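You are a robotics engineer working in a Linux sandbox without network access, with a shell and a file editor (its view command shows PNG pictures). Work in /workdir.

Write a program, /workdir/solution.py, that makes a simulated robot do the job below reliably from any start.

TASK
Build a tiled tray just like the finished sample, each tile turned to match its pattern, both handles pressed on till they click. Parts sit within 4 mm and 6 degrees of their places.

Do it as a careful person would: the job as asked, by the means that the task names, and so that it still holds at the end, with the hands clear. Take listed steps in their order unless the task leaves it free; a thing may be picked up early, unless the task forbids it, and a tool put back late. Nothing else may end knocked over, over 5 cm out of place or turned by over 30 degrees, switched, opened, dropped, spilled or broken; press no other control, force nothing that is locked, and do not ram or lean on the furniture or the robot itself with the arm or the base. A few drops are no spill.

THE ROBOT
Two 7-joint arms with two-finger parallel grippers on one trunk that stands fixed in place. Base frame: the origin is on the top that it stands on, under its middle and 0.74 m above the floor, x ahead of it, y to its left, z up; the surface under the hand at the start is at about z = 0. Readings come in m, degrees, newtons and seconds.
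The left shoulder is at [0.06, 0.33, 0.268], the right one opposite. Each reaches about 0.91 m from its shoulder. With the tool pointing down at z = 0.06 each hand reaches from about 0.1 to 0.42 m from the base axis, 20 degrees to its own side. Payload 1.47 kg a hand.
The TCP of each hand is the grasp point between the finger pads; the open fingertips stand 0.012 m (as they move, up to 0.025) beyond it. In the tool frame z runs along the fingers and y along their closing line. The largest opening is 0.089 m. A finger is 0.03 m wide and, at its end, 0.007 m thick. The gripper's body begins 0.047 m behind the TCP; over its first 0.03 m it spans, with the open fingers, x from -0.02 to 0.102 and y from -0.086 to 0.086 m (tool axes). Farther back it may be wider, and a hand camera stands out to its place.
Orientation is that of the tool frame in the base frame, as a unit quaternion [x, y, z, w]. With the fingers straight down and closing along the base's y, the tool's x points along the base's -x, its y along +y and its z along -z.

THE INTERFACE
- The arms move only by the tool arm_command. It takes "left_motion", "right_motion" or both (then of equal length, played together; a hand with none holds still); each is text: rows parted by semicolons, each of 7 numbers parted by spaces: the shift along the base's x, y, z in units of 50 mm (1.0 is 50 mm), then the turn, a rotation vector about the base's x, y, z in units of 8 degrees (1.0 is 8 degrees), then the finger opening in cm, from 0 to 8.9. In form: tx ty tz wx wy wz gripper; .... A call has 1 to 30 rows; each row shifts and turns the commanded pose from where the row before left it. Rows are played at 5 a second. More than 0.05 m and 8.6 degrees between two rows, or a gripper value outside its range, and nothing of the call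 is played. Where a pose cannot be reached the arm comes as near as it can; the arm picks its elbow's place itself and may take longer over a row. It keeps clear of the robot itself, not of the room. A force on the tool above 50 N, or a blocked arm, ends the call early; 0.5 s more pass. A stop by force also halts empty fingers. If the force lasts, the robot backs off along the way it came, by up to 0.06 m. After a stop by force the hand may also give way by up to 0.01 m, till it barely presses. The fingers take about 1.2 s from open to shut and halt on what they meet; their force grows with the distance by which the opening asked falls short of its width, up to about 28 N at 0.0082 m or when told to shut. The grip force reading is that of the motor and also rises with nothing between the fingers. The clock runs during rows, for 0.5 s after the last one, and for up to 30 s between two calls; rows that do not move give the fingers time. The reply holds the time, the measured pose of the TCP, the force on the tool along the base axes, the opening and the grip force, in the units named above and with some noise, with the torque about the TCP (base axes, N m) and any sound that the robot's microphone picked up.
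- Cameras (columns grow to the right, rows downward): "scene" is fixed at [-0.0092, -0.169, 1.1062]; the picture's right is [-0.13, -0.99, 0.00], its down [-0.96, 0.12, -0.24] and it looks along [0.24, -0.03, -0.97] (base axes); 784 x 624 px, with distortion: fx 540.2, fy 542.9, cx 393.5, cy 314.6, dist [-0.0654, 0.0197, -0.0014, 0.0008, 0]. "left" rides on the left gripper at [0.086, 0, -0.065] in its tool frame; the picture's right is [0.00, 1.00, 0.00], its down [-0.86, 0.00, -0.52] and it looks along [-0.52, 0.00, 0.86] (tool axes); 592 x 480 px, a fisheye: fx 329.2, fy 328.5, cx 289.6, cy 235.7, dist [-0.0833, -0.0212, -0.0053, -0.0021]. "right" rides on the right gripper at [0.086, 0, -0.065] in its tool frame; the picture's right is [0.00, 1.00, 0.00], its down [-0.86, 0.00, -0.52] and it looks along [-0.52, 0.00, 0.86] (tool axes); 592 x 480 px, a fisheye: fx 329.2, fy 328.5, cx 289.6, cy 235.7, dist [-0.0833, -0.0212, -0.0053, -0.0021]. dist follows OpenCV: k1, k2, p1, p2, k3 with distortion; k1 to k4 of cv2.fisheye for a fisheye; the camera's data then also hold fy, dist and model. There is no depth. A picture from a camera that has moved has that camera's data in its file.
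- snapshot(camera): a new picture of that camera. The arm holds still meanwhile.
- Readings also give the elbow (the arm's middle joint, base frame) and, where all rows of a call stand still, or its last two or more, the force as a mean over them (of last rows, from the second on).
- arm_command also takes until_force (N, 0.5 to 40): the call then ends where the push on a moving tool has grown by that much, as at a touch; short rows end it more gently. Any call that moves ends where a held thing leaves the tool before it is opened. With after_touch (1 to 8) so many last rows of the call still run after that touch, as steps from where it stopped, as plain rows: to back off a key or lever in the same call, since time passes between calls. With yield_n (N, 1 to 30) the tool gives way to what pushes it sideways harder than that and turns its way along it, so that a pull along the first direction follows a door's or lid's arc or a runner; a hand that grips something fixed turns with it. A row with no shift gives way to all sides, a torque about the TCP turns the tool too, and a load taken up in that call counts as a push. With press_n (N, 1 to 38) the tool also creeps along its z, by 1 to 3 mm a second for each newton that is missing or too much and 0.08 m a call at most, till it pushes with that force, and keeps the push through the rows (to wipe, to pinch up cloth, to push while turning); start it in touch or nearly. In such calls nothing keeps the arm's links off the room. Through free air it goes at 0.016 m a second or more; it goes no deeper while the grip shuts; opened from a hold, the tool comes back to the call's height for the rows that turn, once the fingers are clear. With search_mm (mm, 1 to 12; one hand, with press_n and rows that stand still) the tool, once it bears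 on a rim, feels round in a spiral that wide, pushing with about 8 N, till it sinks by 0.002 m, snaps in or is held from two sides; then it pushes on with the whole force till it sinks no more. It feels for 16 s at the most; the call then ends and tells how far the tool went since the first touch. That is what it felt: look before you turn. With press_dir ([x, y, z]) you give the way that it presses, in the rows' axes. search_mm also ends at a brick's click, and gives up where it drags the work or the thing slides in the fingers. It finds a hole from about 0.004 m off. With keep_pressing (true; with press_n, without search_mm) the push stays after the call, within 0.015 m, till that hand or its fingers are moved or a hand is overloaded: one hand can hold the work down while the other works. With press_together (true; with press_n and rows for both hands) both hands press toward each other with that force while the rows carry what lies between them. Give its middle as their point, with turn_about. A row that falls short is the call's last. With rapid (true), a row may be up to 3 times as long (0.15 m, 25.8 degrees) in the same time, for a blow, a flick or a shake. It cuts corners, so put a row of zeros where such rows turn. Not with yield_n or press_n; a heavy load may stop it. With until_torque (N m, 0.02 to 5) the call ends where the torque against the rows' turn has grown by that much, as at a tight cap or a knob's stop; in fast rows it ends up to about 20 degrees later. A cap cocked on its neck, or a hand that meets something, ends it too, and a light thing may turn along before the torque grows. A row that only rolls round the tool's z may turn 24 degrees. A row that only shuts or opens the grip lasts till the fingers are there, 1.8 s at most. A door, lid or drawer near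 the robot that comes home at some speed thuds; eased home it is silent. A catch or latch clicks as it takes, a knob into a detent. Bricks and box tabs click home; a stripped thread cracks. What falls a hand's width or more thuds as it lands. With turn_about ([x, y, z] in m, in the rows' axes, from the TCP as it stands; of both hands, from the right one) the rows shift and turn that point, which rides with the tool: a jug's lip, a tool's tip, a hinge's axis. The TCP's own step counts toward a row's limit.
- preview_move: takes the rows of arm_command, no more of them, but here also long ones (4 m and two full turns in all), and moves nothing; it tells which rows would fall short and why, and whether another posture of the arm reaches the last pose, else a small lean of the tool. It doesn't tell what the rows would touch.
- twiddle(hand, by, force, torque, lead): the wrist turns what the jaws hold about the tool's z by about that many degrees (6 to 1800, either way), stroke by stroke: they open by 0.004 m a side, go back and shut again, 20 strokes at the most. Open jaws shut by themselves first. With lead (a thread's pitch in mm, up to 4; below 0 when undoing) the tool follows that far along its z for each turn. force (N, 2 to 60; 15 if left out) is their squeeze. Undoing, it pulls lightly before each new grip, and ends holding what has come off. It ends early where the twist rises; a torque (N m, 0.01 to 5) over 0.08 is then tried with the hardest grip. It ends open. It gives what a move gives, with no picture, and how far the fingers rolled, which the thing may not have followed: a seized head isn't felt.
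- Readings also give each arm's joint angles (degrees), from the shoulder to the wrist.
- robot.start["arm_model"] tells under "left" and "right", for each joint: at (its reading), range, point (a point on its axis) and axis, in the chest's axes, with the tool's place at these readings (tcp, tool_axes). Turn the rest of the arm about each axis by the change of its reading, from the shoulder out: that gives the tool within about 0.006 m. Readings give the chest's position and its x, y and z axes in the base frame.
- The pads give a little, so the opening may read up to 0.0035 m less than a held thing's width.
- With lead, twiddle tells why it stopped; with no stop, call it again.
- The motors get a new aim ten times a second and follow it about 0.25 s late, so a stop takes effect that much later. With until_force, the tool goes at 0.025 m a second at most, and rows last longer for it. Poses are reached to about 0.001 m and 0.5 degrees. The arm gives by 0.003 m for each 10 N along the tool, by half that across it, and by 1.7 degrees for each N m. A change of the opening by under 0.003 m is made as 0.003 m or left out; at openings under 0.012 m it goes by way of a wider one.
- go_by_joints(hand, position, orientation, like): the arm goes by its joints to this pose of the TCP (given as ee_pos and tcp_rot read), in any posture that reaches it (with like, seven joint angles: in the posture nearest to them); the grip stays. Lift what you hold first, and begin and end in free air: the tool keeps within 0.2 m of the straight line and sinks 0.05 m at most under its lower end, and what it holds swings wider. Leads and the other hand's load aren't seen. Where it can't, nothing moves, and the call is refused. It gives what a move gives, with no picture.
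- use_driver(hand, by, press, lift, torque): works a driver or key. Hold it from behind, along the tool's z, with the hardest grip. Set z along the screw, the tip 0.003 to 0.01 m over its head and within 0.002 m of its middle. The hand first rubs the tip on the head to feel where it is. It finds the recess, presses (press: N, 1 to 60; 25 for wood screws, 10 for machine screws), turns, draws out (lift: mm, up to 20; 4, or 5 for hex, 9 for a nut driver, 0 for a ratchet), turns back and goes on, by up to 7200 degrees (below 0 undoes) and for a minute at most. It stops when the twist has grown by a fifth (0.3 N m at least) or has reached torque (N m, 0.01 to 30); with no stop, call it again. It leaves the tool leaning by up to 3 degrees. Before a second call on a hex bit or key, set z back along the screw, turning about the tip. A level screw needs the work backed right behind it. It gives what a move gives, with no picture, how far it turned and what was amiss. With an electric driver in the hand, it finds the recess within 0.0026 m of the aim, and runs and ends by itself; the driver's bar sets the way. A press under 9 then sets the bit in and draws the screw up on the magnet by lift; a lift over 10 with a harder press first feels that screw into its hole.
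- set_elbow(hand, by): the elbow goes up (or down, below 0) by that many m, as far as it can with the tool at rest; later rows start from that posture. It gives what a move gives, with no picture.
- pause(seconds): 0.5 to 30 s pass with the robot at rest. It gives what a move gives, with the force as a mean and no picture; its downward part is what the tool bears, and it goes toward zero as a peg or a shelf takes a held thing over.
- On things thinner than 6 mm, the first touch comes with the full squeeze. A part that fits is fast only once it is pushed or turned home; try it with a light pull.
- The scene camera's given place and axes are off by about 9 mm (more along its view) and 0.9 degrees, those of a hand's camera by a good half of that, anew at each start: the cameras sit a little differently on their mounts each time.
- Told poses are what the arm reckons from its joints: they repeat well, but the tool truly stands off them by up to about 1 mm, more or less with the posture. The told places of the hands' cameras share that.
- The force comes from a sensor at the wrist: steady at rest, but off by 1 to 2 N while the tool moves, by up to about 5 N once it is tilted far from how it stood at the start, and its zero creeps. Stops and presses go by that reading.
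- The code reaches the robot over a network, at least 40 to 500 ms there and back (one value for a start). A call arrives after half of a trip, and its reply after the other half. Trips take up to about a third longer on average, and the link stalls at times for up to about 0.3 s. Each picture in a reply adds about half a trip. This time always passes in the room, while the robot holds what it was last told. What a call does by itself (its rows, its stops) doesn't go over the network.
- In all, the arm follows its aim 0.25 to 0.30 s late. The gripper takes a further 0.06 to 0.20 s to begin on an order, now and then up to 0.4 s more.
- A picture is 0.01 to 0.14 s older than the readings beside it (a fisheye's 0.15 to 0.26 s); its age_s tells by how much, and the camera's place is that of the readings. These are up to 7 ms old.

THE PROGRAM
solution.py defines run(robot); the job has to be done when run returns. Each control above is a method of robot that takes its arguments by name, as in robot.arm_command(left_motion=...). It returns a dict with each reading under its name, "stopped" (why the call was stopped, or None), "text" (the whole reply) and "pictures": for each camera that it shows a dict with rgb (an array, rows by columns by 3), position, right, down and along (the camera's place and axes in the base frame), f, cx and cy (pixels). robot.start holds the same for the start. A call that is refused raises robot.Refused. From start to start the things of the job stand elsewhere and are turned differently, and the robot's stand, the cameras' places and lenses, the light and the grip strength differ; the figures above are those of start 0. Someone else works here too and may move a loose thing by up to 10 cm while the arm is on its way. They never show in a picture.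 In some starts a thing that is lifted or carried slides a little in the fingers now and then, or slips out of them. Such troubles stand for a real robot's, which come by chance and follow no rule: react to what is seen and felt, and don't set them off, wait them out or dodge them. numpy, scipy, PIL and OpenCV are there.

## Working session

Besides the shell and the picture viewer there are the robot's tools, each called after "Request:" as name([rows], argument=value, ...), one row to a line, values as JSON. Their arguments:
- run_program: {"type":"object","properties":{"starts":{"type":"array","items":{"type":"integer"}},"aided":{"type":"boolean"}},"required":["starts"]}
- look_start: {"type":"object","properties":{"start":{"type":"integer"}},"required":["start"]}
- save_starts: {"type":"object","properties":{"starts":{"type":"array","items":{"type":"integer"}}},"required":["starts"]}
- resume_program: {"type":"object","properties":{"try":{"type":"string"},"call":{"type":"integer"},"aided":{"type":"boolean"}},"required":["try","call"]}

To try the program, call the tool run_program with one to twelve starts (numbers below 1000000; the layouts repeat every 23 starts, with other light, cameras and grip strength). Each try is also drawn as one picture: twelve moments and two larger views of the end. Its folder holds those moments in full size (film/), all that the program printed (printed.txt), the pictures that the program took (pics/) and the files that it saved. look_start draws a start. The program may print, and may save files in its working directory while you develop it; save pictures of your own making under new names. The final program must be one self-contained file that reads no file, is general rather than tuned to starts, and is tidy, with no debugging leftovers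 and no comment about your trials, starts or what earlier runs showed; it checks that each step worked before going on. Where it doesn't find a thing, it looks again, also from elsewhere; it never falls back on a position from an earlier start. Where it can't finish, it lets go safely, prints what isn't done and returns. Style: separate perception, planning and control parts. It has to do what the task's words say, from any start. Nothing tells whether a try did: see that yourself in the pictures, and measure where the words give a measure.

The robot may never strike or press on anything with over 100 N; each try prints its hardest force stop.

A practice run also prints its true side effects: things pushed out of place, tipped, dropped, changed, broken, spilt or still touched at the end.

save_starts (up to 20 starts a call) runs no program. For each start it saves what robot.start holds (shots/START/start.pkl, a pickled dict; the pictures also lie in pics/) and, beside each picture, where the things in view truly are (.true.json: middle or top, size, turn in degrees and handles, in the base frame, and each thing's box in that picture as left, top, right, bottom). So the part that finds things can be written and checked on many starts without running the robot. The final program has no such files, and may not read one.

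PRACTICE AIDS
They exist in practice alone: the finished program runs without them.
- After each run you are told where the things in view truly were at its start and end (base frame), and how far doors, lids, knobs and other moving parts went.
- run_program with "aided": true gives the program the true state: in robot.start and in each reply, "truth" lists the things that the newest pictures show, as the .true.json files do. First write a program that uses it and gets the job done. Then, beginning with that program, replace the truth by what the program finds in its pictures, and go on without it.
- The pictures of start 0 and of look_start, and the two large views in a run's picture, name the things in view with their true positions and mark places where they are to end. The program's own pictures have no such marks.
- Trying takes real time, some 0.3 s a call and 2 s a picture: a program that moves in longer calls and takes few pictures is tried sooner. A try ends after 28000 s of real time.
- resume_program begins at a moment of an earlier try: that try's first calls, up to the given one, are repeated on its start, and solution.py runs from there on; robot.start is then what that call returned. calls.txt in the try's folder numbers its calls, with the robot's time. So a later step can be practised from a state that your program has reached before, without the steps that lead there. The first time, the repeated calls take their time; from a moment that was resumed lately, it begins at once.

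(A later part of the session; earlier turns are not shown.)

```bash
cd /workdir && cat src/g_cell.py
```

```text
# ======================================================================================
# Control: both hands at the bench, and keeping track of what lies on it
# ======================================================================================

PART_COUNTS = {LONG_RAIL: 2, SHORT_RAIL: 2, HANDLE: 2, CORNER: 4, BORDER: 6, FLOWER: 2}
SURVEY_POINTS = [(.26, .02), (.4, .02), (.2, -.27), (.42, -.27), (.45, -.5), (.42, -.7), (.17, -.68), (.2, -.48)]


class Cell:
    """The two hands, and what is known of the bench and the parts on it."""

    def __init__(self, robot):
        readings = dict(robot.start)
        self.left, self.right = self.hands = [Hand(robot, side, readings) for side in ("left", "right")]
        self.first_views = {hand: hand.view_of(robot.start["pictures"][hand.side]) for hand in self.hands}
        self.active, self.refused = None, []
        self.fixtures, self.rack, self.area = [], None, None
        self.tray, self.loose = None, []

    def other(self, hand):
        return self.left if hand is self.right else self.right

    def parts(self):
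        """The low things on the bench."""
        return ([self.rack] if self.rack else []) + (self.tray.parts() if self.tray else []) + self.loose

    def scenery(self, view=None, hand=None):
        """All that may hide a thing, with what a hand carries."""
        carried = [Part(hand.held.kind, view.tool @ hand.held.pose)] if hand and hand.held else []
        return self.fixtures + [Part(PEDESTALS, np.eye(4))] + self.parts() + carried

    # ---- getting about

    def obstacles(self, hand):
        other = self.other(hand)
        return Obstacles(hand.arm, self.fixtures, self.parts(), other.arm.spheres(other.posture, other.spheres())[:2])

    def plan(self, hand, options, opening=None):
        """The best of some ways, for the hand as it is or, where the fingers' room is already checked, for an opening."""
        spheres = hand.spheres() if opening is None else hand_spheres(opening)
        return best_reach(self.obstacles(hand), options, spheres, hand.posture)

    def travel_to(self, hand, posture):
        for _ in range(8):
            route = plan_route(self.obstacles(hand), hand.posture, posture, hand.spheres(), self.refused)
            if route is None:
                break
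            while route and hand.go(route[0]):
                route.pop(0)
            if not route:
                return
            self.refused.append((hand.posture, route[0]))
        raise Trouble(f"no clear way for the {hand.side} arm")

    def park(self, hand):
        """Takes a hand up and out of the other one's way."""
        outward = 1 if hand is self.left else -1
        options = [Reach([tool_pose(hand.arm.base + (0.3 * np.cos(heading), 0.3 * np.sin(heading), 0.3), heading + yaw)],
                         -2 * outward * heading)
                   for heading in outward * np.arange(0, 71, 10) * DEG for yaw in np.array([90, 180, 270]) * DEG]
        reach = self.plan(hand, options)
        if reach is None:
            raise Trouble(f"no place to park the {hand.side} hand")
        self.travel_to(hand, reach.posture)

    def use(self, hand):
        """Gives the bench to a hand."""
        if hand is not self.active:
            self.park(self.other(hand))
            self.active = hand
        if not hand.camera.calibrated:
            self.calibrate(hand)

    # ---- looking

    def look_at(self, hand, target, distance, unlike=()):
        """Takes a picture of a point from about that far, if it can from another side than some earlier views."""
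        reach = self.plan(hand, viewing_options(target, distance, [yaw_of(view.tool) + np.pi for view in unlike]))
        if reach is None:
            raise Trouble(f"the {hand.side} hand cannot look at {np.round(target, 2)}")
        self.travel_to(hand, reach.posture)
        return hand.look()

    def find_rack(self):
        """Finds the twelve tiles, and by them the rack and the bench's fixtures."""
        for hand, view in self.first_views.items():
            hand.camera.white = bench_colour([view])
        view = self.first_views[self.left]
        tiles = find_tiles(view, np.array([RACK_X, view.eye[1], TILE_ON_RACK]), 0.3)
        for attempt in range(8):
            middle = np.array([RACK_X, 0.3 - 0.1 * attempt, TILE_ON_RACK])
            if tiles:
                middle[1] = rack_middle(tiles)
                self.fixtures, self.rack = [Part(FIXTURES, shift(y=middle[1]))], Part(RACK, shift(y=middle[1]))
                self.area, self.loose = BENCH_TOP + (0, middle[1]), tiles
            if len(tiles) >= (12 if attempt < 3 else 10):
                return
            view = self.look_at(self.left, middle, 0.32, [view] if attempt else [])
            tiles = apart(find_tiles(view, middle, 0.3) + tiles, 0.04)
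        raise Trouble(f"found {len(tiles)} of the twelve tiles")

    def calibrate(self, hand):
        """Looks at the tiles from all sides to find how the hand's camera sits."""
        tiles = [part for part in self.parts() if part.kind in TILES]
        centre = np.append(np.median([tile.pose[:2, 3] for tile in tiles], axis=0), TILE_ON_RACK)
        toward = (hand.arm.base - centre)[:2]
        centre[:2] += unit(toward) * np.clip(norm(toward) - 0.45, -0.04, 0.12)
        views = []
        for distance in (0.15, 0.15, 0.15, 0.15, 0.2, 0.26, 0.15, 0.2, 0.15):
            views.append(self.look_at(hand, centre, distance, views[-3:]))
            if len(views) >= 6:
                hand.camera.white = bench_colour(views + [self.first_views[hand]])
                calibrate(hand.camera, views, centre)
                if hand.camera.calibrated:
                    return
        raise Trouble(f"could not calibrate the {hand.side} camera")

    def survey(self):
        """Looks the bench over and finds the tray and all parts anew. Looks from other sides while any is missing."""
        self.use(self.right)
        self.right.open_to(WIDE_OPEN)
        views = []
        for distance in (0.34, 0.28, 0.24):
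            earlier, views = views, []
            for number, (x, y) in enumerate(SURVEY_POINTS):
                try:
                    views.append(self.look_at(self.right, apply(self.rack.pose, (x, y, 0)), distance, earlier[number:number + 1]))
                except Trouble:
                    continue
            missing = self.take_stock(views, earlier)
            if not missing:
                return
        raise Trouble("could not find: " + ", ".join(missing))

    def take_stock(self, views, earlier):
        """Sorts what some pictures show into the tray's slots and the loose parts. Names what is missing."""
        self.loose = []
        if not self.find_tray(views):
            return [BOARD.name]
        tray = self.tray
        for slot in tray.tiles:
            slot.part = None
        for slot in tray.long_rails + tray.short_rails + tray.handles:
            slot.part = slot.part or self.part_in(slot, views)
        for kind in (*RAILS, HANDLE):
            wanted = PART_COUNTS[kind] - sum(part.kind is kind for part in self.parts())
            if wanted:
                self.loose += find_shapes(views, kind, wanted, self.area, self.scenery())
        for tile in all_tiles(views + earlier, self.scenery()):
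            slot = next((slot for slot in tray.tiles if slot.kind is tile.kind and not slot.part
                         and slot.holds(tray.local(tile), 4.5 * MM, 7 * DEG)), None)
            if slot:
                slot.part = tile
            else:
                self.loose.append(tile)
        return [kind.name for kind, count in PART_COUNTS.items() if sum(part.kind is kind for part in self.parts()) < count]

    def find_tray(self, views):
        """Finds the tray as it is built so far, wherever it stands."""
        if self.tray is None:
            bottoms = find_shapes(views, BOARD, 1, self.area, self.scenery())
            self.tray = Tray(bottoms[0]) if bottoms else None
            return bool(bottoms)
        if self.fit_tray(views):
            return True
        woodwork, others = self.tray.woodwork(), [part for part in self.scenery() if part not in self.tray.parts()]
        anchor, fits = woodwork[:2][-1], []
        for guess in footprint_guesses(views, Part(anchor.kind, shift(z=anchor.pose[2, 3])), self.area, others, 6):
            for half_turn in symmetries(anchor.kind):
                jump = guess.pose @ half_turn @ inverse(anchor.pose)
                change, match = fit_outlines(views, [Part(part.kind, jump @ part.pose) for part in woodwork], flat_doubt(4, 2.5), others)
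                fits.append((match - 0.05 * abs(yaw_of(jump)), change @ jump))
        match, change = max(fits, key=lambda fit: fit[0], default=(0, None))
        if match > 0.6:
            self.tray.move(change)
        return match > 0.6

    def follow_tray(self, hand, view=None):
        """Brings the tray's pose up to date from where the hand is."""
        if not self.fit_tray([view or hand.look()], hand):
            raise Trouble("the tray is no longer where it was")

    def fit_tray(self, views, hand=None):
        """Fits the tray where it is believed to be. Tells whether it is there."""
        bottom = self.tray.bottom.pose
        self.tray.move(flat_pose(*bottom[:2, 3], 8 * MM, yaw_of(bottom)) @ inverse(bottom))
        change, match = fit_outlines(views, self.tray.woodwork(), flat_doubt(2, 1), self.scenery(views[0], hand))
        if match > 0.6:
            self.tray.move(change)
        return match > 0.6

    def part_in(self, slot, views):
        """The part that the pictures show at a slot's start, or None."""
        expected = Part(slot.kind, self.tray.bottom.pose @ slot.start)
        doubt = Doubt((1.5, 1.5, 1.5), (1, 1, 2)) if slot.kind in TILES else Doubt((.5, .5, 2 if slot.kind is HANDLE else .3), (.2, .2, .2))
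        part, match = fit_part(views, expected, doubt, [other for other in self.scenery() if other is not slot.part])
        near = slot.holds(self.tray.local(part), (9 if slot.kind is HANDLE else 3.5) * MM, 6 * DEG)
        return part if near and match > good_match(slot.kind) else None

    def measure_held(self, hand, view):
        """Finds how a part sits in the fingers now; it may have slid. Tells whether it was seen."""
        roll = 4 if hand.held.kind is HANDLE else 0.3
        frame = view.tool @ shift(z=fingertip(hand.held_width) - 0.005)
        narrow, wide = Doubt((2, 0.5, 1), (roll, 1, 0.3), frame), Doubt((6, 0.5, 5), (2 * roll, 6, 0.5), frame)
        expected, others = Part(hand.held.kind, view.tool @ hand.held.pose), self.scenery()
        part, match = fit_part([view], expected, wide, others)
        slid = abs(part.corners() - expected.corners()).max() > 3 * MM
        part, match = fit_part([view], part, wide, others) if slid else fit_part([view], expected, narrow, others)
        if match < (0.4 if part.kind in TILES and not slid else good_match(part.kind)):     # a held tile often glares
            return False
        hand.held.pose = inverse(view.tool) @ part.pose
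        return True
```

```bash
cd /workdir && cat src/h_build.py
```

```text
# ======================================================================================
# Control: the steps of the job
# ======================================================================================

FINGER_THICKNESS = 7 * MM
ROW_END = 100.3 * MM    # where the outer edge of a row is pushed to
MAX_SETBACKS = 6


class Builder:
    def __init__(self, cell):
        self.cell = cell
        self.chance = np.random.default_rng(0)
        self.setbacks = 0
        self.clicked = []

    def hands_for(self, kind):
        """The hands to try, the one nearer to the rack first for tiles."""
        cell = self.cell
        return [cell.left, cell.right] if kind in TILES and cell.rack.pose[1, 3] > 0.15 else [cell.right, cell.left]

    def plan(self, hand, options, opening):
        """The best of some ways; after setbacks, chance has a say so that the same one is not tried again and again."""
        for option in options:
            option.cost += self.chance.uniform(0, 0.5 * min(self.setbacks, 5))
        return self.cell.plan(hand, options, opening) if options else None

    # ---- taking and leaving

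    def plan_pick(self, hand, parts, grip_costs):
        options = [option for part in parts for option in pick_options(part, grip_costs, self.cell.parts())]
        return self.plan(hand, options, max((option.opening for option in options), default=0))

    def come_down(self, hand, goal):
        hand.move(raised(goal, 0.022))
        if hand.feel(goal, 4 * MM, 4) > 2 * MM:
            raise Trouble("the fingers met something on their way down")

    def pick(self, hand, reach):
        cell, part = self.cell, reach.part
        hand.open_to(reach.opening)
        cell.travel_to(hand, reach.posture)
        views = [hand.look()]
        seen, match = fit_loose(views, part, cell.scenery())
        if match < good_match(part.kind):
            seen, match = fit_loose([cell.look_at(hand, part.pose[:3, 3], 0.2, views)], part, cell.scenery())
            if match < good_match(part.kind):
                raise Trouble(f"a {part.kind.name} is no longer where it was")
            cell.travel_to(hand, reach.posture)
        part.pose = seen.pose
        self.come_down(hand, part.pose @ reach.grip.pose)
        cell.loose.remove(part)
        hand.grasp(part, reach.grip.width)
        hand.rise(LIFT)

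    def set_down(self, hand):
        """Leaves the held part on a free bit of the bench, upright if it can."""
        cell = self.cell
        cell.measure_held(hand, hand.look())
        options = set_down_options(hand.held, hand.held_width, hand.arm.base, cell.area, cell.scenery(), cell.tray.bottom)
        for option in options:
            option.cost += 3 * norm(option.spot[:2, 3] - hand.tool[:2, 3])
        reach = self.plan(hand, sorted(options, key=lambda option: option.cost)[:250], hand.held_width + 0.008)
        if reach is None:
            raise Trouble(f"no free place for a {hand.held.kind.name}")
        _, down, back, away = reach.poses
        cell.travel_to(hand, reach.posture)
        hand.move(raised(down, 0.015))
        hand.feel(down, 2 * MM, 3)
        part = hand.release(0.008)
        hand.move(back, step=0.01)
        hand.move(away)
        cell.loose.append(part)
        views = [cell.look_at(hand, part.pose[:3, 3], 0.22)]
        views.append(cell.look_at(hand, part.pose[:3, 3], 0.22, views))
        upright = Part(part.kind, flat_pose(*part.pose[:3, 3], yaw_of(part.pose))).resting()
        seen, match = fit_loose(views, upright, [other for other in cell.scenery() if other is not part])
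        if match < good_match(part.kind) + 0.1:
            raise Trouble(f"a {part.kind.name} did not stay as it was set down")
        part.pose = seen.pose

    def shift_aside(self, parts):
        """Moves one of some parts to where it is easy to take."""
        for hand in self.hands_for(parts[0].kind):
            self.cell.use(hand)
            reach = self.plan_pick(hand, parts, lambda grip: 0.0)
            if reach:
                self.pick(hand, reach)
                return self.set_down(hand)
        raise Trouble(f"no hand can take a {parts[0].kind.name}")

    def slide_tray(self, goal):
        """Takes hold of a rail that sits on its pins and slides the tray over the bench."""
        cell, hand, tray = self.cell, self.cell.right, self.cell.tray
        cell.use(hand)
        options = [option for slot in tray.long_rails if slot.part
                   for option in pick_options(slot.part, lambda grip: 40 * abs(grip.along) - grip.cost, cell.parts())]
        for option in options:
            option.in_tray = inverse(tray.bottom.pose) @ option.poses[1]
            option.poses += [goal @ option.in_tray, raised(goal @ option.in_tray, LIFT)]
        reach = self.plan(hand, options, 0.028)
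        if reach is None:
            raise Trouble("the tray cannot be slid to a roomier place")
        hand.open_to(reach.opening)
        cell.travel_to(hand, reach.posture)
        cell.follow_tray(hand)
        self.come_down(hand, tray.bottom.pose @ reach.in_tray)
        hand.open_to(0.006)
        if not hand.grips(reach.grip.width):
            raise Trouble("the tray's rail is not between the fingers")
        start = hand.aim
        way = [blend(tray.bottom.pose, goal, share) @ inverse(tray.bottom.pose) @ start for share in (0.25, 0.5, 0.75, 1)]
        hand.play(way, 5 * MM, until_force=14)
        tray.move(hand.aim @ inverse(start))
        hand.open_to(0.022)
        hand.rise(LIFT)
        cell.follow_tray(hand)

    # ---- filling a slot

    def fill(self, slot):
        """Fetches a part and mounts it; or, if none can be mounted as it lies, shifts one to a better place."""
        cell, costs = self.cell, {}
        parts = [part for part in cell.loose if part.kind is slot.kind]
        hand = self.hands_for(slot.kind)[0]
        cell.use(hand)

        def mounting_cost(grip):
            key = grip.pose.round(4).tobytes()
            if key not in costs and suits_mounting(slot.kind, grip):
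                options = mount_options(cell.tray, slot, Part(slot.kind, inverse(grip.pose)), grip.width, cell.parts())
                reach = options and best_reach(cell.obstacles(hand), options, hand_spheres(grip.width + 0.006))
                costs[key] = reach.cost if reach else None
            return costs.get(key)

        reach = self.plan_pick(hand, parts, mounting_cost)
        if reach:
            self.pick(hand, reach)
            self.mount(hand, slot)
        elif any(mounting_cost(grip) is not None for family in grips_of(slot.kind) for grip in family):
            self.shift_aside(parts)
        else:
            raise Trouble(f"the place of a {slot.kind.name} cannot be reached")

    def mount(self, hand, slot):
        cell = self.cell
        reach = self.plan(hand, mount_options(cell.tray, slot, hand.held, hand.held_width, cell.parts()), hand.held_width + 0.006)
        if reach is None:
            raise Trouble(f"the {slot.kind.name} cannot be brought to its place")
        cell.travel_to(hand, reach.posture)
        (self.lay_tile if slot.kind in TILES else self.slip_on_pins)(hand, reach.place)
        hand.release(0.006)
        slot.part = Part(slot.kind, cell.tray.bottom.pose @ slot.start)
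        hand.rise(LIFT)
        if slot.kind in TILES:
            views = [hand.look()]
            slot.part = (cell.part_in(slot, views)
                         or cell.part_in(slot, [cell.look_at(hand, slot.part.pose[:3, 3], 0.2, views)]))
            if slot.part is None:
                raise Trouble(f"the {slot.kind.name} does not sit in its place")

    def aim_for(self, hand, place):
        """The tool's pose that puts the held part at a place in the tray, from one picture that shows both."""
        view = hand.look()
        if not self.cell.measure_held(hand, view):
            raise Trouble(f"cannot see how the {hand.held.kind.name} sits in the hand")
        self.cell.follow_tray(hand, view)
        goal = self.cell.tray.bottom.pose @ place @ inverse(hand.held.pose)
        if gap_between(goal, hand.aim)[1] > 12 * DEG:
            raise Trouble(f"the {hand.held.kind.name} has turned in the fingers")
        return goal

    def lay_tile(self, hand, place):
        """Lowers a tile, a little way from the rail, and slides it up to the rail."""
        inward = shift(y=-3 * MM * np.sign(np.round(place[1, 3], 2)))
        for _ in range(3):
            goal = raised(self.aim_for(hand, inward @ place), 0.3 * MM)
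            hand.move(raised(goal, 0.024))
            if hand.feel(goal, 3 * MM, 3) < 2.5 * MM:
                break
            hand.move(raised(goal, LIFT))
        else:
            raise Trouble(f"the {hand.held.kind.name} does not go down into its place")
        if inward[1, 3]:
            bottom = self.cell.tray.bottom.pose
            hand.play([bottom @ inverse(inward) @ inverse(bottom) @ goal], 2 * MM)

    def slip_on_pins(self, hand, place):
        """Lowers a rail or a handle over two pins. If it meets their tops, it looks again and tries a little aside."""
        kind, lookout = hand.held.kind, hand.aim
        entry = PIN_TOP - {LONG_RAIL: 0, SHORT_RAIL: 10 * MM, HANDLE: 20 * MM}[kind]
        for spread in np.linspace(-0.15, 1.3, 20).clip(0) * MM:
            along, one_end, other_end = self.chance.uniform(-spread, spread, 3)
            aside = flat_pose(0.7 * along, (one_end + other_end) / 2, 0, (one_end - other_end) / kind.length)
            goal = self.aim_for(hand, place @ aside)
            hand.move(raised(goal, LIFT - 0.01), raised(goal, entry + 6 * MM))
            if hand.feel(raised(goal, entry - 4.5 * MM), MM, 2.5) < 1.5 * MM and hand.feel(goal, 3 * MM, 4) < 7 * MM:
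                return
            hand.move(raised(goal, LIFT - 0.01), lookout)
        raise Trouble(f"the {kind.name} does not go onto its pins")

    # ---- closing the rows

    def measure_tiles(self, hand):
        """Looks down on the tray and fits each tile in it."""
        cell, views, unseen = self.cell, [], self.cell.tray.tiles
        hand.open_to(WIDE_OPEN)
        while unseen and len(views) < 4:
            views.append(cell.look_at(hand, cell.tray.bottom.pose[:3, 3], 0.21, views))
            cell.follow_tray(hand, views[-1])
            fits = {slot: fit_part(views[-1:], slot.part, flat_doubt(4, 3), cell.scenery()) for slot in unseen}
            for slot, (tile, match) in fits.items():
                if match > GOOD_TILE_MATCH:
                    slot.part.pose = tile.pose
            unseen = [slot for slot, (_, match) in fits.items() if match <= GOOD_TILE_MATCH]
        if unseen:
            raise Trouble("a tile in the tray is not where it was")

    def open_row_ends(self):
        """The outer tiles that still reach into the room of a short rail."""
        tray = self.cell.tray
        return [(row, side) for side in (0, -1) for row in tray.rows
                if abs(apply(tray.local(row[side].part), row[side].kind.corners)[:, 0]).max() > ROW_END + 0.9 * MM]

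    def push_row(self, hand, row, side):
        """Pushes the end of a row inward with the back of the shut fingers."""
        cell, tray = self.cell, self.cell.tray
        tile, outward = row[side].part, np.sign(row[side].place[0, 3])
        edge = abs(apply(tray.local(tile), tile.kind.corners)[:, 0]).max()

        def poses(yaw):
            start, end = (tray.bottom.pose @ tool_pose((outward * (x + FINGER_THICKNESS), row[side].place[1, 3], 2 * MM + fingertip(0)), yaw)
                          for x in (edge + 5 * MM, ROW_END))
            return [raised(start, LIFT), start, end, raised(blend(end, start, 0.3), LIFT)]

        hand.open_to(0)
        reach = self.plan(hand, [Reach(poses(yaw), yaw=yaw) for yaw in (np.pi / 2, -np.pi / 2)], 0)
        if reach is None:
            raise Trouble("the end of a row cannot be reached")
        cell.travel_to(hand, reach.posture)
        cell.follow_tray(hand)
        _, start, end, _ = poses(reach.yaw)
        self.come_down(hand, start)
        hand.feel(end, 3 * MM, 5)
        pushed = abs(apply(inverse(tray.bottom.pose), hand.tool[:3, 3])[0]) - FINGER_THICKNESS
        clear = blend(hand.aim, start, 0.3)
        hand.move(clear, raised(clear, LIFT))
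        front = pushed - 0.025
        for slot in row[::1 if side == 0 else -1]:
            ahead = min(front - outward * tray.local(slot.part)[0, 3], 0)
            slot.part.pose = tray.bottom.pose @ shift(outward * ahead) @ tray.local(slot.part)
            front = outward * tray.local(slot.part)[0, 3] - 0.05

    def close_rows(self):
        hand = self.cell.right
        self.cell.use(hand)
        for _ in range(4):
            self.measure_tiles(hand)
            ends = self.open_row_ends()
            if not ends:
                return
            for row, side in ends:
                self.push_row(hand, row, side)
        raise Trouble("the rows of tiles do not close up")

    # ---- pressing a handle on

    def press_handle(self, slot):
        cell, hand = self.cell, self.cell.right
        cell.use(hand)
        hand.open_to(0)
        for along in (0.042, -0.042):
            def poses(yaw):
                home = cell.tray.bottom.pose @ slot.place @ tool_pose((along, 0, 5 * MM + fingertip(0)), yaw)
                return [raised(home, 0.04), home]

            reach = self.plan(hand, [Reach(poses(yaw), yaw=yaw) for yaw in (np.pi / 2, -np.pi / 2)], 0)
            if reach is None:
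                raise Trouble("a handle cannot be reached for pressing")
            cell.travel_to(hand, reach.posture)
            cell.follow_tray(hand)
            above, home = poses(reach.yaw)
            hand.move(raised(home, 0.014))
            for force in (5, 10, 10, 10):
                hand.feel(raised(home, -0.013), MM, force)
                note("press", force, (hand.tool[2, 3] - home[2, 3]) / MM, hand.reading("contact_force"))
            hand.move(above)
        self.clicked.append(slot)

    # ---- the whole job

    def advance(self):
        """Does the next thing that the tray needs. Tells whether there was one."""
        cell, tray = self.cell, self.cell.tray
        empty = [slot for slot in tray.slots if slot.part is None]
        unpressed = [slot for slot in tray.handles if slot.part and slot not in self.clicked]
        if not empty and not unpressed:
            return False
        rails = sorted((slot for slot in tray.long_rails if slot.part is None), key=lambda slot: cramping(
            apply(tray.bottom.pose @ slot.place, np.outer((-0.03, 0.03), X)), cell.fixtures))
        roomier = len(rails) < 2 and roomier_place(tray.bottom, cell.fixtures, cell.rack, cell.loose)
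        strays = [part for part in cell.loose if in_the_way([tray.bottom.pose], part, 0.002 if roomier or rails else 0.024)]
        if strays:
            self.shift_aside(strays)
        elif roomier:
            goal, blockers = roomier
            self.shift_aside(blockers) if blockers else self.slide_tray(goal)
        elif rails:
            self.fill(rails[0])
        elif empty and empty[0] in tray.tiles:
            self.fill(empty[0])
        elif not any(slot.part for slot in tray.short_rails) and self.open_row_ends():
            self.close_rows()
        elif unpressed:
            self.press_handle(unpressed[0])
        else:
            self.fill(empty[0])
        return True

    def recover(self):
        """Frees the hands and finds out how things stand."""
        for hand in self.cell.hands:
            if hand.tool[2, 3] < 0.09:
                if not hand.held:
                    hand.open_to(min(hand.width + 0.004, WIDE_OPEN))
                hand.rise(0.1 - hand.tool[2, 3])
            if hand.held:
                self.set_down(hand)
        self.cell.survey()

    def build(self):
        self.cell.find_rack()
        self.cell.survey()
        troubled = False
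        while self.setbacks < MAX_SETBACKS:
            try:
                if troubled:
                    self.recover()
                    troubled = False
                if not self.advance():
                    return
            except Trouble as trouble:
                print("Trying again:", trouble)
                self.setbacks, troubled = self.setbacks + 1, True


def run(robot):
    cell = Cell(robot)
    Builder(cell).build()
    for hand in cell.hands:
        cell.park(hand)
```

```bash
cd /workdir && cat dev.py exp1.py ld.py tb.sh; cat t26.py; ls; ls runs 2>/dev/null | head -50
```

```text
# ---- development wrapper ----
import pickle, time, traceback, sys, builtins
np.set_printoptions(precision=2, suppress=True, linewidth=170)
_LOG = []
def note(*a): _LOG.append(' '.join(str(x) for x in a))
def print(*a):
    note('>>>', *a); builtins.print('#%d' % (len(_REC.log) - 1), *a)
def _show(p): return '%s %s y%.2f t%.1f' % (p.kind.name, p.pose[:3, 3] * 1000, yaw_of(p.pose) / DEG, tilt_of(p.pose) / DEG)
class Recorder:
    def __init__(s, robot):
        s.robot, s.start, s.Refused, s.log, s.pics = robot, robot.start, robot.Refused, [], 0
        s.keep('start', {}, robot.start)
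    def keep(s, name, kw, r):
        if not isinstance(r, str):
            r = dict(r); r['pictures'] = {c: {k: v for k, v in p.items() if k != 'rgb'} for c, p in (r.get('pictures') or {}).items()}
        s.log.append((name, kw, r))
    def __getattr__(s, name):
        def call(**kw):
            try: r = getattr(s.robot, name)(**kw)
            except s.Refused as e:
                s.keep(name, kw, str(e)); note('   #%d %s REFUSED %s' % (len(s.log) - 1, name, e), np.round(kw.get('like', 0))); raise
            s.keep(name, kw, r)
            h = kw.get('hand') or ('left' if 'left_motion' in kw else 'right')
            if name != 'snapshot':
                q = np.array(r[h + '_joint angles'])
                more = (' offlike %.0f' % abs(q - kw['like']).max()) if 'like' in kw else ' ' + str({k: v for k, v in kw.items() if 'motion' not in k} or '')
                extra = {k: v for k, v in r.items() if not k.startswith(('left', 'right', 'chest', 'stopped', 'hardest', 'stops so')) and k not in ('t', 'text', 'pictures', 'truth')}
                note('   #%d t%.0f %s %s p%s q%s F%s w%.1f/%.0f%s %s %s' % (len(s.log) - 1, r['t'], name[:3], h[0], (np.array(r[h + '_ee_pos']) * 1000).round(1), q.round().astype(int), r[h + '_contact_force'], r[h + '_gripper_width'] * 1000, r[h + '_gripper_force'], more, (r['stopped'] or '')[:150].replace('the force on the tool changed by as much as was asked; the commanded pose now lies on the row', 'TOUCH|').split('|')[0], extra or ''))
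            else: s.pics += 1; note('   #%d snap %d' % (len(s.log) - 1, s.pics))
            return r
        return call
def _trace(owner, name, after=None, before=None):
    f = owner[name] if isinstance(owner, dict) else getattr(owner, name)
    def g(*a, **k):
        caller = sys._getframe(1).f_code.co_name
        if before: note(name.upper(), before(*a, **k))
        r = f(*a, **k)
        if after:
            t = after(caller, r, *a, **k)
            if t: note('      ', name, '<' + caller, t)
        return r
    owner.__setitem__(name, g) if isinstance(owner, dict) else setattr(owner, name, g)
_G = globals()
_trace(_G, 'fit_part', lambda c, r, v, p, *a: c in ('part_in', 'measure_held') and 'm%.2f moved %s %s' % (r[1], (inverse(v[0].tool) @ r[0].pose - inverse(v[0].tool) @ p.pose)[:3, 3] * 1000, v[0].tool[:3, :3].T @ rotvec_of(r[0].pose @ inverse(p.pose)) / DEG))
_trace(_G, 'fit_loose', lambda c, r, v, p, *a: c in ('pick', 'set_down') and 'm%.2f %s moved %s' % (r[1], _show(r[0]), (r[0].pose - p.pose)[:3, 3] * 1000))
_trace(_G, 'fit_outlines', lambda c, r, v, p, *a: c in ('fit_tray',) and 'm%.2f moved %s %.2f' % (r[1], (r[0] @ p[0].pose - p[0].pose)[:3, 3] * 1000, yaw_of(r[0]) / DEG))
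_trace(_G, 'calibrate', lambda c, r, cam, *a: '%s %s %s' % (cam.calibrated, (inverse(NOMINAL_MOUNT) @ cam.mount)[:3, 3] * 1000, rotvec_of(inverse(NOMINAL_MOUNT) @ cam.mount) * 1000))
_trace(Cell, 'take_stock', lambda c, r, s, *a: 'missing %s\n' % r + '\n'.join('          ' + ('loose ' if p in s.loose else '') + _show(p) for p in s.parts()))
_trace(Hand, 'feel', lambda c, r, s, g, *a: '%s %s' % ((s.tool - g)[:3, 3] * 1000, rotvec_of(s.tool @ inverse(g)) / DEG))
_trace(Builder, 'fill', before=lambda s, slot: '%s %s cpu %.0f' % (slot.kind.name, slot.place[:2, 3] * 1000, time.process_time()))
_trace(Builder, 'pick', before=lambda s, h, r: '%s cost %.1f roll %.0f along %.0f open %.0f' % (_show(r.part), r.cost, r.grip.roll / DEG, r.grip.along * 1000, r.opening * 1000))
for _n in ('mount', 'set_down', 'push_row', 'press_handle', 'recover', 'slide_tray', 'shift_aside'): _trace(Builder, _n, before=lambda *a: '')
_trace(Builder, 'measure_tiles', lambda c, r, s, h: '\n' + '\n'.join('        ' + ' '.join('%s%5.1f' % ((s.cell.tray.local(t.part) - t.place)[:2, 3] * 1000, yaw_of(inverse(t.place) @ s.cell.tray.local(t.part)) / DEG) for t in row) for row in s.cell.tray.rows))
_FITS, _CELLS = [], []
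_trace(Cell, '__init__', lambda c, r, s, *a: _CELLS.append(s))
def _pk(ps): return [(p.kind.name, p.pose.copy()) for p in ps]
_look = Hand.look
def _look2(s):
    v = _look(s); v.call = len(_REC.log) - 1; return v
Hand.look = _look2
def _keep(owner, name, what):
    f = getattr(owner, name)
    def g(s, *a, **k):
        _FITS.append((name, len(_REC.log) - 1, dict(what(s, *a, **k), scenery=_pk(s.scenery()), tray=_pk(s.tray.parts()) if s.tray else None)))
        return f(s, *a, **k)
    setattr(owner, name, g)
_keep(Cell, 'fit_tray', lambda s, views, hand=None: dict(views=[v.call for v in views], held=_pk([hand.held]) if hand and hand.held else []))
_keep(Cell, 'measure_held', lambda s, hand, view: dict(views=[view.call], held=_pk([hand.held]), width=hand.held_width))
_keep(Cell, 'take_stock', lambda s, views, earlier: dict(views=[v.call for v in views]))
_run = run
def run(robot):
    global _REC
    _REC = rec = Recorder(robot); t0 = time.process_time()
    try: _run(rec)
    except Exception: print(traceback.format_exc())
    print('cpu %.0f' % (time.process_time() - t0), 'pics', rec.pics)
    pickle.dump((_FITS, {h.side: (h.camera.mount, h.camera.white) for h in _CELLS[0].hands}), open('fits.pkl', 'wb'))
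    if type(robot).__name__ not in ('Replay', 'Mock'):
        pickle.dump(rec.log, open('log.pkl', 'wb')); open('trace.txt', 'w').write('\n'.join(_LOG) + '\n')

# experiment: frame only
def _tray_init(self, bottom, f=Tray.__init__):
    f(self, bottom); self.slots = self.long_rails + self.short_rails + self.handles
Tray.__init__ = _tray_init
Builder.open_row_ends = lambda self: []
import glob,os
os.environ.setdefault('OMP_NUM_THREADS','1'); os.environ.setdefault('OPENBLAS_NUM_THREADS','1')
for f in sorted(glob.glob('/workdir/src/[a-h]_*.py')): exec(compile(open(f).read(),f,'exec'))
import pickle,time,json,sys
np.set_printoptions(precision=2,suppress=True,linewidth=180)
def load_pic(path):
    p=json.load(open(path[:-4]+'.json')); p['rgb']=cv2.imread(path)[...,::-1].copy(); return p
def pic_view(path,cam,opening=.0888):
    p=load_pic(path); axes=Rotation.from_matrix(np.array([p['right'],p['down'],p['along']]).T).as_matrix()
    pos=np.array(p['position'])-axes@NOMINAL_MOUNT[:3,:3].T@NOMINAL_MOUNT[:3,3]
    return View(p,cam,pos,opening)
def truth(s):
    th={}
    for c in ('scene','left','right'):
        for t in json.load(open(f'/workdir/shots/{s%23}/pics/000_{c}.true.json'))['things']: th[(t['name'],tuple(t['centre']))]=t
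    return list(th.values())
def overlay(view,parts,scale=2,col=(0,255,0)):
    im=cv2.resize(np.ascontiguousarray(view.picture['rgb'][...,::-1]),None,fx=scale,fy=scale,interpolation=cv2.INTER_CUBIC)
    for part in parts:
        eye=apply(inverse(part.pose),view.eye)
        for so in part.kind.solids:
            for a,b in so.outline(eye)[0]:
                n=int(norm(a-b)/.003)+2; P=view.project(apply(part.pose,np.linspace(a,b,n)))
                for u,v in (P+.5)*scale-.5:
                    if 0<=u<im.shape[1]-1 and 0<=v<im.shape[0]-1: im[int(round(v)),int(round(u))]=col
    return im
import re
def run5_views(s,cam):
    fs=sorted(glob.glob(f'/workdir/runs/005_start{s}/pics/*_right.png'))[1:]
    lines=open(f'/workdir/runs/005_start{s}/printed.txt').read().split('\n')
    ps=[np.array(re.search(r'p\[(.*?)\]',lines[i-1]).group(1).split(),float)/1000 for i,l in enumerate(lines) if 'snap' in l and ' r p[' in lines[i-1]]
    assert len(ps)==len(fs)==16
    return [View(load_pic(f),cam,p,w) for f,p,w in zip(fs,ps,[.0888]*12+[.062,.03,.016,0])]
def survey_data(s):
    cams=pickle.load(open('/workdir/cams.pkl','rb')); cam=Camera(); cam.mount,cam.white,ry=cams[s]
    vs=run5_views(s,cam); return vs[6:12],ry,vs[12:]
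def run4_views():
    cam=survey_data(0)[0][0].camera; last=None; vs=[]
    for e in pickle.load(open('/workdir/runs/004_start0/log.pkl','rb')):
        for r in e:
            if not isinstance(r,dict): continue
            if 'right_ee_pos' in r: last=r
            p=r if 'rgb' in r else (r.get('pictures') or {}).get('right')
            if p and last: vs.append(View(p,cam,last['right_ee_pos'],last['right_gripper_width']))
    return vs
def show(part): return '%-11s %s yaw %7.2f tilt %5.1f'%(part.kind.name,part.pose[:3,3]*1000,yaw_of(part.pose)/DEG,tilt_of(part.pose)/DEG)
def sheet(name,ims,cols=3):
    ims=list(ims)
    while len(ims)%cols: ims.append(ims[0]*0)
    cv2.imwrite('/workdir/view/'+name,np.vstack([np.hstack(ims[i:i+cols]) for i in range(0,len(ims),cols)]),[1,93])
import re
def run_views(d):
    """call number -> view, with the calibrated camera"""
    log=pickle.load(open(d+'/log.pkl','rb')); cams={'left':Camera(),'right':Camera()}; vs={}; last=None
    tr=open(d+'/trace.txt').read(); files=[f for f in sorted(glob.glob(d+'/pics/*.png'),key=lambda f:int(os.path.basename(f).split('_')[0])) if '/000_' not in f]
    for m in re.finditer(r'snap \d+\n\s+calibrate <calibrate True \[(.*?)\] \[(.*?)\]',tr):
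        n=int(re.findall(r'#(\d+) snap',tr[:m.start()+8])[-1]); side=log[n][1]['camera']
        cams[side].mount=NOMINAL_MOUNT@pose(*(np.array(g.split(),float)/1000 for g in m.groups()))
    for i,(name,kw,r) in enumerate(log):
        if isinstance(r,str): continue
        if 'right_ee_pos' in r: last=r
        if name=='snapshot':
            c=kw['camera']; vs[i]=View(load_pic(files.pop(0)),cams[c],last[c+'_ee_pos'],last[c+'_gripper_width'])
    for c in cams.values():
        mine=[v for v in vs.values() if v.camera is c][:7]
        if mine: c.white=bench_colour(mine)
    return vs
KINDS={k.name:k for k in (*TILES,*RAILS,HANDLE,BOARD,RACK,FIXTURES,PEDESTALS)}
def unpk(l): return [Part(KINDS[n],p) for n,p in l]
_RC={}
def load_run(name):
    if name not in _RC:
        d='/workdir/runs/'+name; vs=run_views(d); fits,cams=pickle.load(open(d+'/fits.pkl','rb'))
        log=pickle.load(open(d+'/log.pkl','rb'))
        for i,v in vs.items(): v.camera.mount,v.camera.white=cams[log[i][1]['camera']]
        _RC[name]=vs,fits
    return _RC[name]
class _R: pass
def cell_at(name,call,what):
    """a Cell, a hand and the views as they were at a recorded fit"""
    vs,fits=load_run(name); f=[f for n,c,f in fits if n==what and c==call][0]
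    r=_R(); r.start=pickle.load(open('/workdir/shots/0/start.pkl','rb')); c=Cell(r); sc=unpk(f['scenery'])
    c.fixtures=[p for p in sc if p.kind is FIXTURES]; c.rack=[p for p in sc if p.kind is RACK][0]; c.area=BENCH_TOP+(0,c.rack.pose[1,3])
    n=0
    if f['tray']:
        tp=unpk(f['tray']); c.tray=Tray(tp[0]); n=len(tp)
        for p in tp[1:]: min((s for s in c.tray.slots if s.kind is p.kind),key=lambda s:norm(s.start[:3,3]-c.tray.local(p)[:3,3])).part=p
    c.loose=sc[3+n:]; h=c.right
    if f.get('held'): h.held=unpk(f['held'])[0]; h.held_width=f.get('width',0)
    return c,h,[vs[i] for i in f['views']]
def show_hits(view,parts,others,doubt=None,scale=1.3):
    im=cv2.resize(np.ascontiguousarray(view.picture['rgb'][...,::-1]),None,fx=scale,fy=scale,interpolation=cv2.INTER_CUBIC)
    doubt=doubt or flat_doubt(2,1); others=[o for o in others if o not in parts]
    pr=Profiles([view],parts,others,doubt,doubt.frame_for(parts[0]),3,.0007)
    P=np.vstack([outline_points(view,p,others+parts)[0] for p in parts]); hits=pr.steps[:,abs(pr.offsets)<=1].max(1); lev=pr.leverage().max(1)
    for (u,v),h,w in zip((view.project(P)+.5)*scale-.5,hits,pr.weights): cv2.circle(im,(int(u),int(v)),1+int(w>.5),(int(255*(1-h)),int(255*h),int(255*(1-h))),-1)
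    cv2.putText(im,str((hits@pr.leverage()).round(2)),(5,20),0,.6,(0,255,255),2)
    return im
#!/bin/bash
# tb.sh run [lines]: lines before each trouble
grep -B${2:-4} '^>>> Try' runs/$1/trace.txt | cut -c1-${3:-170}
exec(open('/workdir/t25.py').read().split("if __name__")[0])
for s in map(int,sys.argv[1:]):
    c,ry=setup(s); b=Builder(c); t=time.time(); B=c.tray.bottom
    loose=[Part(LONG_RAIL if 'long' in t['name'] else SHORT_RAIL,flat_pose(*t['centre'],t['yaw']*DEG)) for t in truth(s) if 'rail' in t['name']]
    l0=cramping(apply(B.pose,WORKING_POINTS),c.fixtures); r=roomier_place(B,c.fixtures,c.rack,loose); t=time.time()-t
    d=''
    if r: d='%s %.0f blockers %d'%((r[0]-B.pose)[:2,3]*1000,yaw_of(inverse(B.pose)@r[0])/DEG,len(r[1])); B.pose=r[0]
    print('%2d'%s,'lack %.0f -> %.0f'%(l0*1000,1000*cramping(apply(B.pose,WORKING_POINTS),c.fixtures)),check(c,b),d,'%.1fs'%t,flush=True)
__pycache__
build.sh
cal4.pkl
cam0.py
cams.pkl
dev.py
exp1.py
k0.py
k1.py
k2.py
lay.py
ld.py
mock.py
mont.py
montage.py
o1.txt
o2.txt
pics
pp.pkl
proto.py
replay.py
runs
sample.pkl
shots
solution.py
src
src_008
start0
t1.py
t10.py
t11.py
t12.py
t13.py
t14.py
t15.py
t16.py
t17.py
t18.py
t19.py
t2.py
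t20.py
t21.py
t22.py
t23.py
t24.py
t25.py
t26.py
t27.py
t28.py
t29.py
t29b.py
t3.py
t30.py
t31.py
t32.py
t33.py
t34.py
t35.py
t36.py
t37.py
t38.py
t39.py
t4.py
t5.py
t6.py
t7.py
t8.py
tb.sh
view
x1.py
x2.py
xlib.py
003_start15
004_start0
005_start0
005_start10
005_start13
005_start14
005_start16
005_start19
005_start20
005_start21
005_start22
005_start6
005_start7
005_start8
006_start20
007_start14
008_start14
008_start20
008_start22
008_start9
009_start0
009_start14
009_start20
009_start22
009_start7
009_start9
```

```bash
cd /workdir && cat t25.py t35.py replay.py; cat mock.py | head -80; ls start0/pics; ls runs/009_start20
```

```text
exec(open('/workdir/ld.py').read())
class R: pass
def setup(s):
    r=R(); r.start=pickle.load(open(f'shots/{s}/start.pkl','rb')); c=Cell(r); T=truth(s)
    ry=np.median([t['centre'][1] for t in T if 'tile' in t['name']]); ry=round(ry*20)/20-.002
    c.fixtures,c.rack,c.area=[Part(FIXTURES,shift(y=ry))],Part(RACK,shift(y=ry)),BENCH_TOP+(0,ry)
    b=[t for t in T if t['name']=='tray bottom'][0]
    c.tray=Tray(Part(BOARD,flat_pose(*b['centre'][:2],.008,b['yaw']*DEG if 'yaw' in b else b['turn']*DEG)))
    for h,q in ((c.left,[-66,-36,-3,137,-2,79,-88]),(c.right,[-69,-36,-1,137,0,79,90])): h.readings[h.side+'_joint angles']=q
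    return c,ry
def check(c,b):
    out=''; tray=c.tray
    for slot in tray.slots:
        hand=b.hands_for(slot.kind)[0]; n=0
        for fam in grips_of(slot.kind):
            for g in fam:
                if not suits_mounting(slot.kind,g) or (slot.kind not in TILES and g.cost>1): continue
                o=mount_options(tray,slot,Part(slot.kind,inverse(g.pose)),g.width,c.parts())
                if o:
                    n+=bool(best_reach(c.obstacles(hand),o,hand_spheres(g.width+.006))); break
        out+='%d'%min(n,9) if n else '-'
        slot.part=Part(slot.kind,tray.bottom.pose@slot.start)
        if slot is tray.tiles[-1]:
            out+=' P'
            for row in tray.rows:
                for side in (0,-1):
                    o=[]; w=np.sign(row[side].place[0,3])
                    for yaw in (np.pi/2,-np.pi/2):
                        a,e=(tray.bottom.pose@tool_pose((w*(x+.007),row[side].place[1,3],.002+fingertip(0)),yaw) for x in (.126,ROW_END))
                        o.append(Reach([raised(a,LIFT),a,e]))
                    out+='+' if best_reach(c.obstacles(c.right),o,hand_spheres(0)) else '-'
            for sl in tray.tiles: sl.part.pose=tray.bottom.pose@sl.place
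        if slot in (tray.long_rails[-1],tray.tiles[-1],tray.short_rails[-1]): out+=' '
    return out
if __name__=='__main__':
  for s in map(int,sys.argv[1:]):
    c,ry=setup(s); b=Builder(c); t=time.time(); B=c.tray.bottom; C=B.corners()
    print('%2d ry %5.2f'%(s,ry),B.pose[:2,3],'%4.0f'%(yaw_of(B.pose)/DEG),'xmax %.3f'%C[:,0].max(),'rR %.3f'%box_gaps(np.array([[.06,-.33,0]]),*boxes_of([B])).min(),check(c,b),'%.0fs'%(time.time()-t),flush=True)
exec(open('/workdir/ld.py').read())
st=pickle.load(open('shots/0/start.pkl','rb')); arm=Arm('right',st['arm_model']['right'])
for tilt in (0,10,20,28):
  for r in (.115,.14,.16,.18,.2,.22,.24):
    out=[]
    for yaw in (90,270):
        T=shift(.06+r,-.33,.031)@turn(Y,tilt*DEG)@tool_pose((0,0,0),yaw*DEG)
        Q=arm.postures(T); Q=Q[Q[:,5]>12*DEG]
        if len(Q):
            c,ra,l=arm.spheres(Q,hand_spheres(.028)); g=self_gaps(c,ra,l); ok=g>.015; Q,g=Q[ok],g[ok]
        if len(Q): i=arm.awkwardness(Q).argmin(); out.append('%d %s g%.0f a%.1f'%(len(Q),(Q[i]/DEG).round().astype(int),g[i]*1e3,arm.awkwardness(Q[i])))
    print(tilt,r,*out[:1])
# replay.py run [solution]: replays a run offline
import sys,os,glob,pickle,json,cv2
os.environ.setdefault('OMP_NUM_THREADS','1')
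d=os.path.abspath('runs/'+sys.argv[1]); src=open(sys.argv[2] if len(sys.argv)>2 else d+'/solution.py').read()
class Replay:
    class Refused(Exception): pass
    def __init__(s):
        s.log=pickle.load(open(d+'/log.pkl','rb')); s.i=0
        s.files=[f for f in sorted(glob.glob(d+'/pics/*.png'),key=lambda f:int(os.path.basename(f).split('_')[0])) if '/000_' not in f]
        s.start=s.log[0][2]
        for c,p in s.start['pictures'].items(): p['rgb']=cv2.imread(f'{d}/pics/000_{c}.png')[...,::-1].copy()
    def __getattr__(s,name):
        def call(**kw):
            s.i+=1; n,k,r=s.log[s.i]; assert n==name,(s.i,n,name)
            if isinstance(r,str): raise s.Refused(r)
            for p in r['pictures'].values(): p['rgb']=cv2.imread(s.files.pop(0))[...,::-1].copy()
            return r
        return call
os.chdir(d); G={'__name__':'sol'}; exec(compile(src,'solution.py','exec'),G); G['run'](Replay())
"""kinematic stand-in for the robot: pictures come from start only"""
000_left.json
000_left.png
000_right.json
000_right.png
000_scene.json
000_scene.png
calls.txt
film
film.png
fits.pkl
log.pkl
pics
printed.txt
solution.py
trace.txt
```

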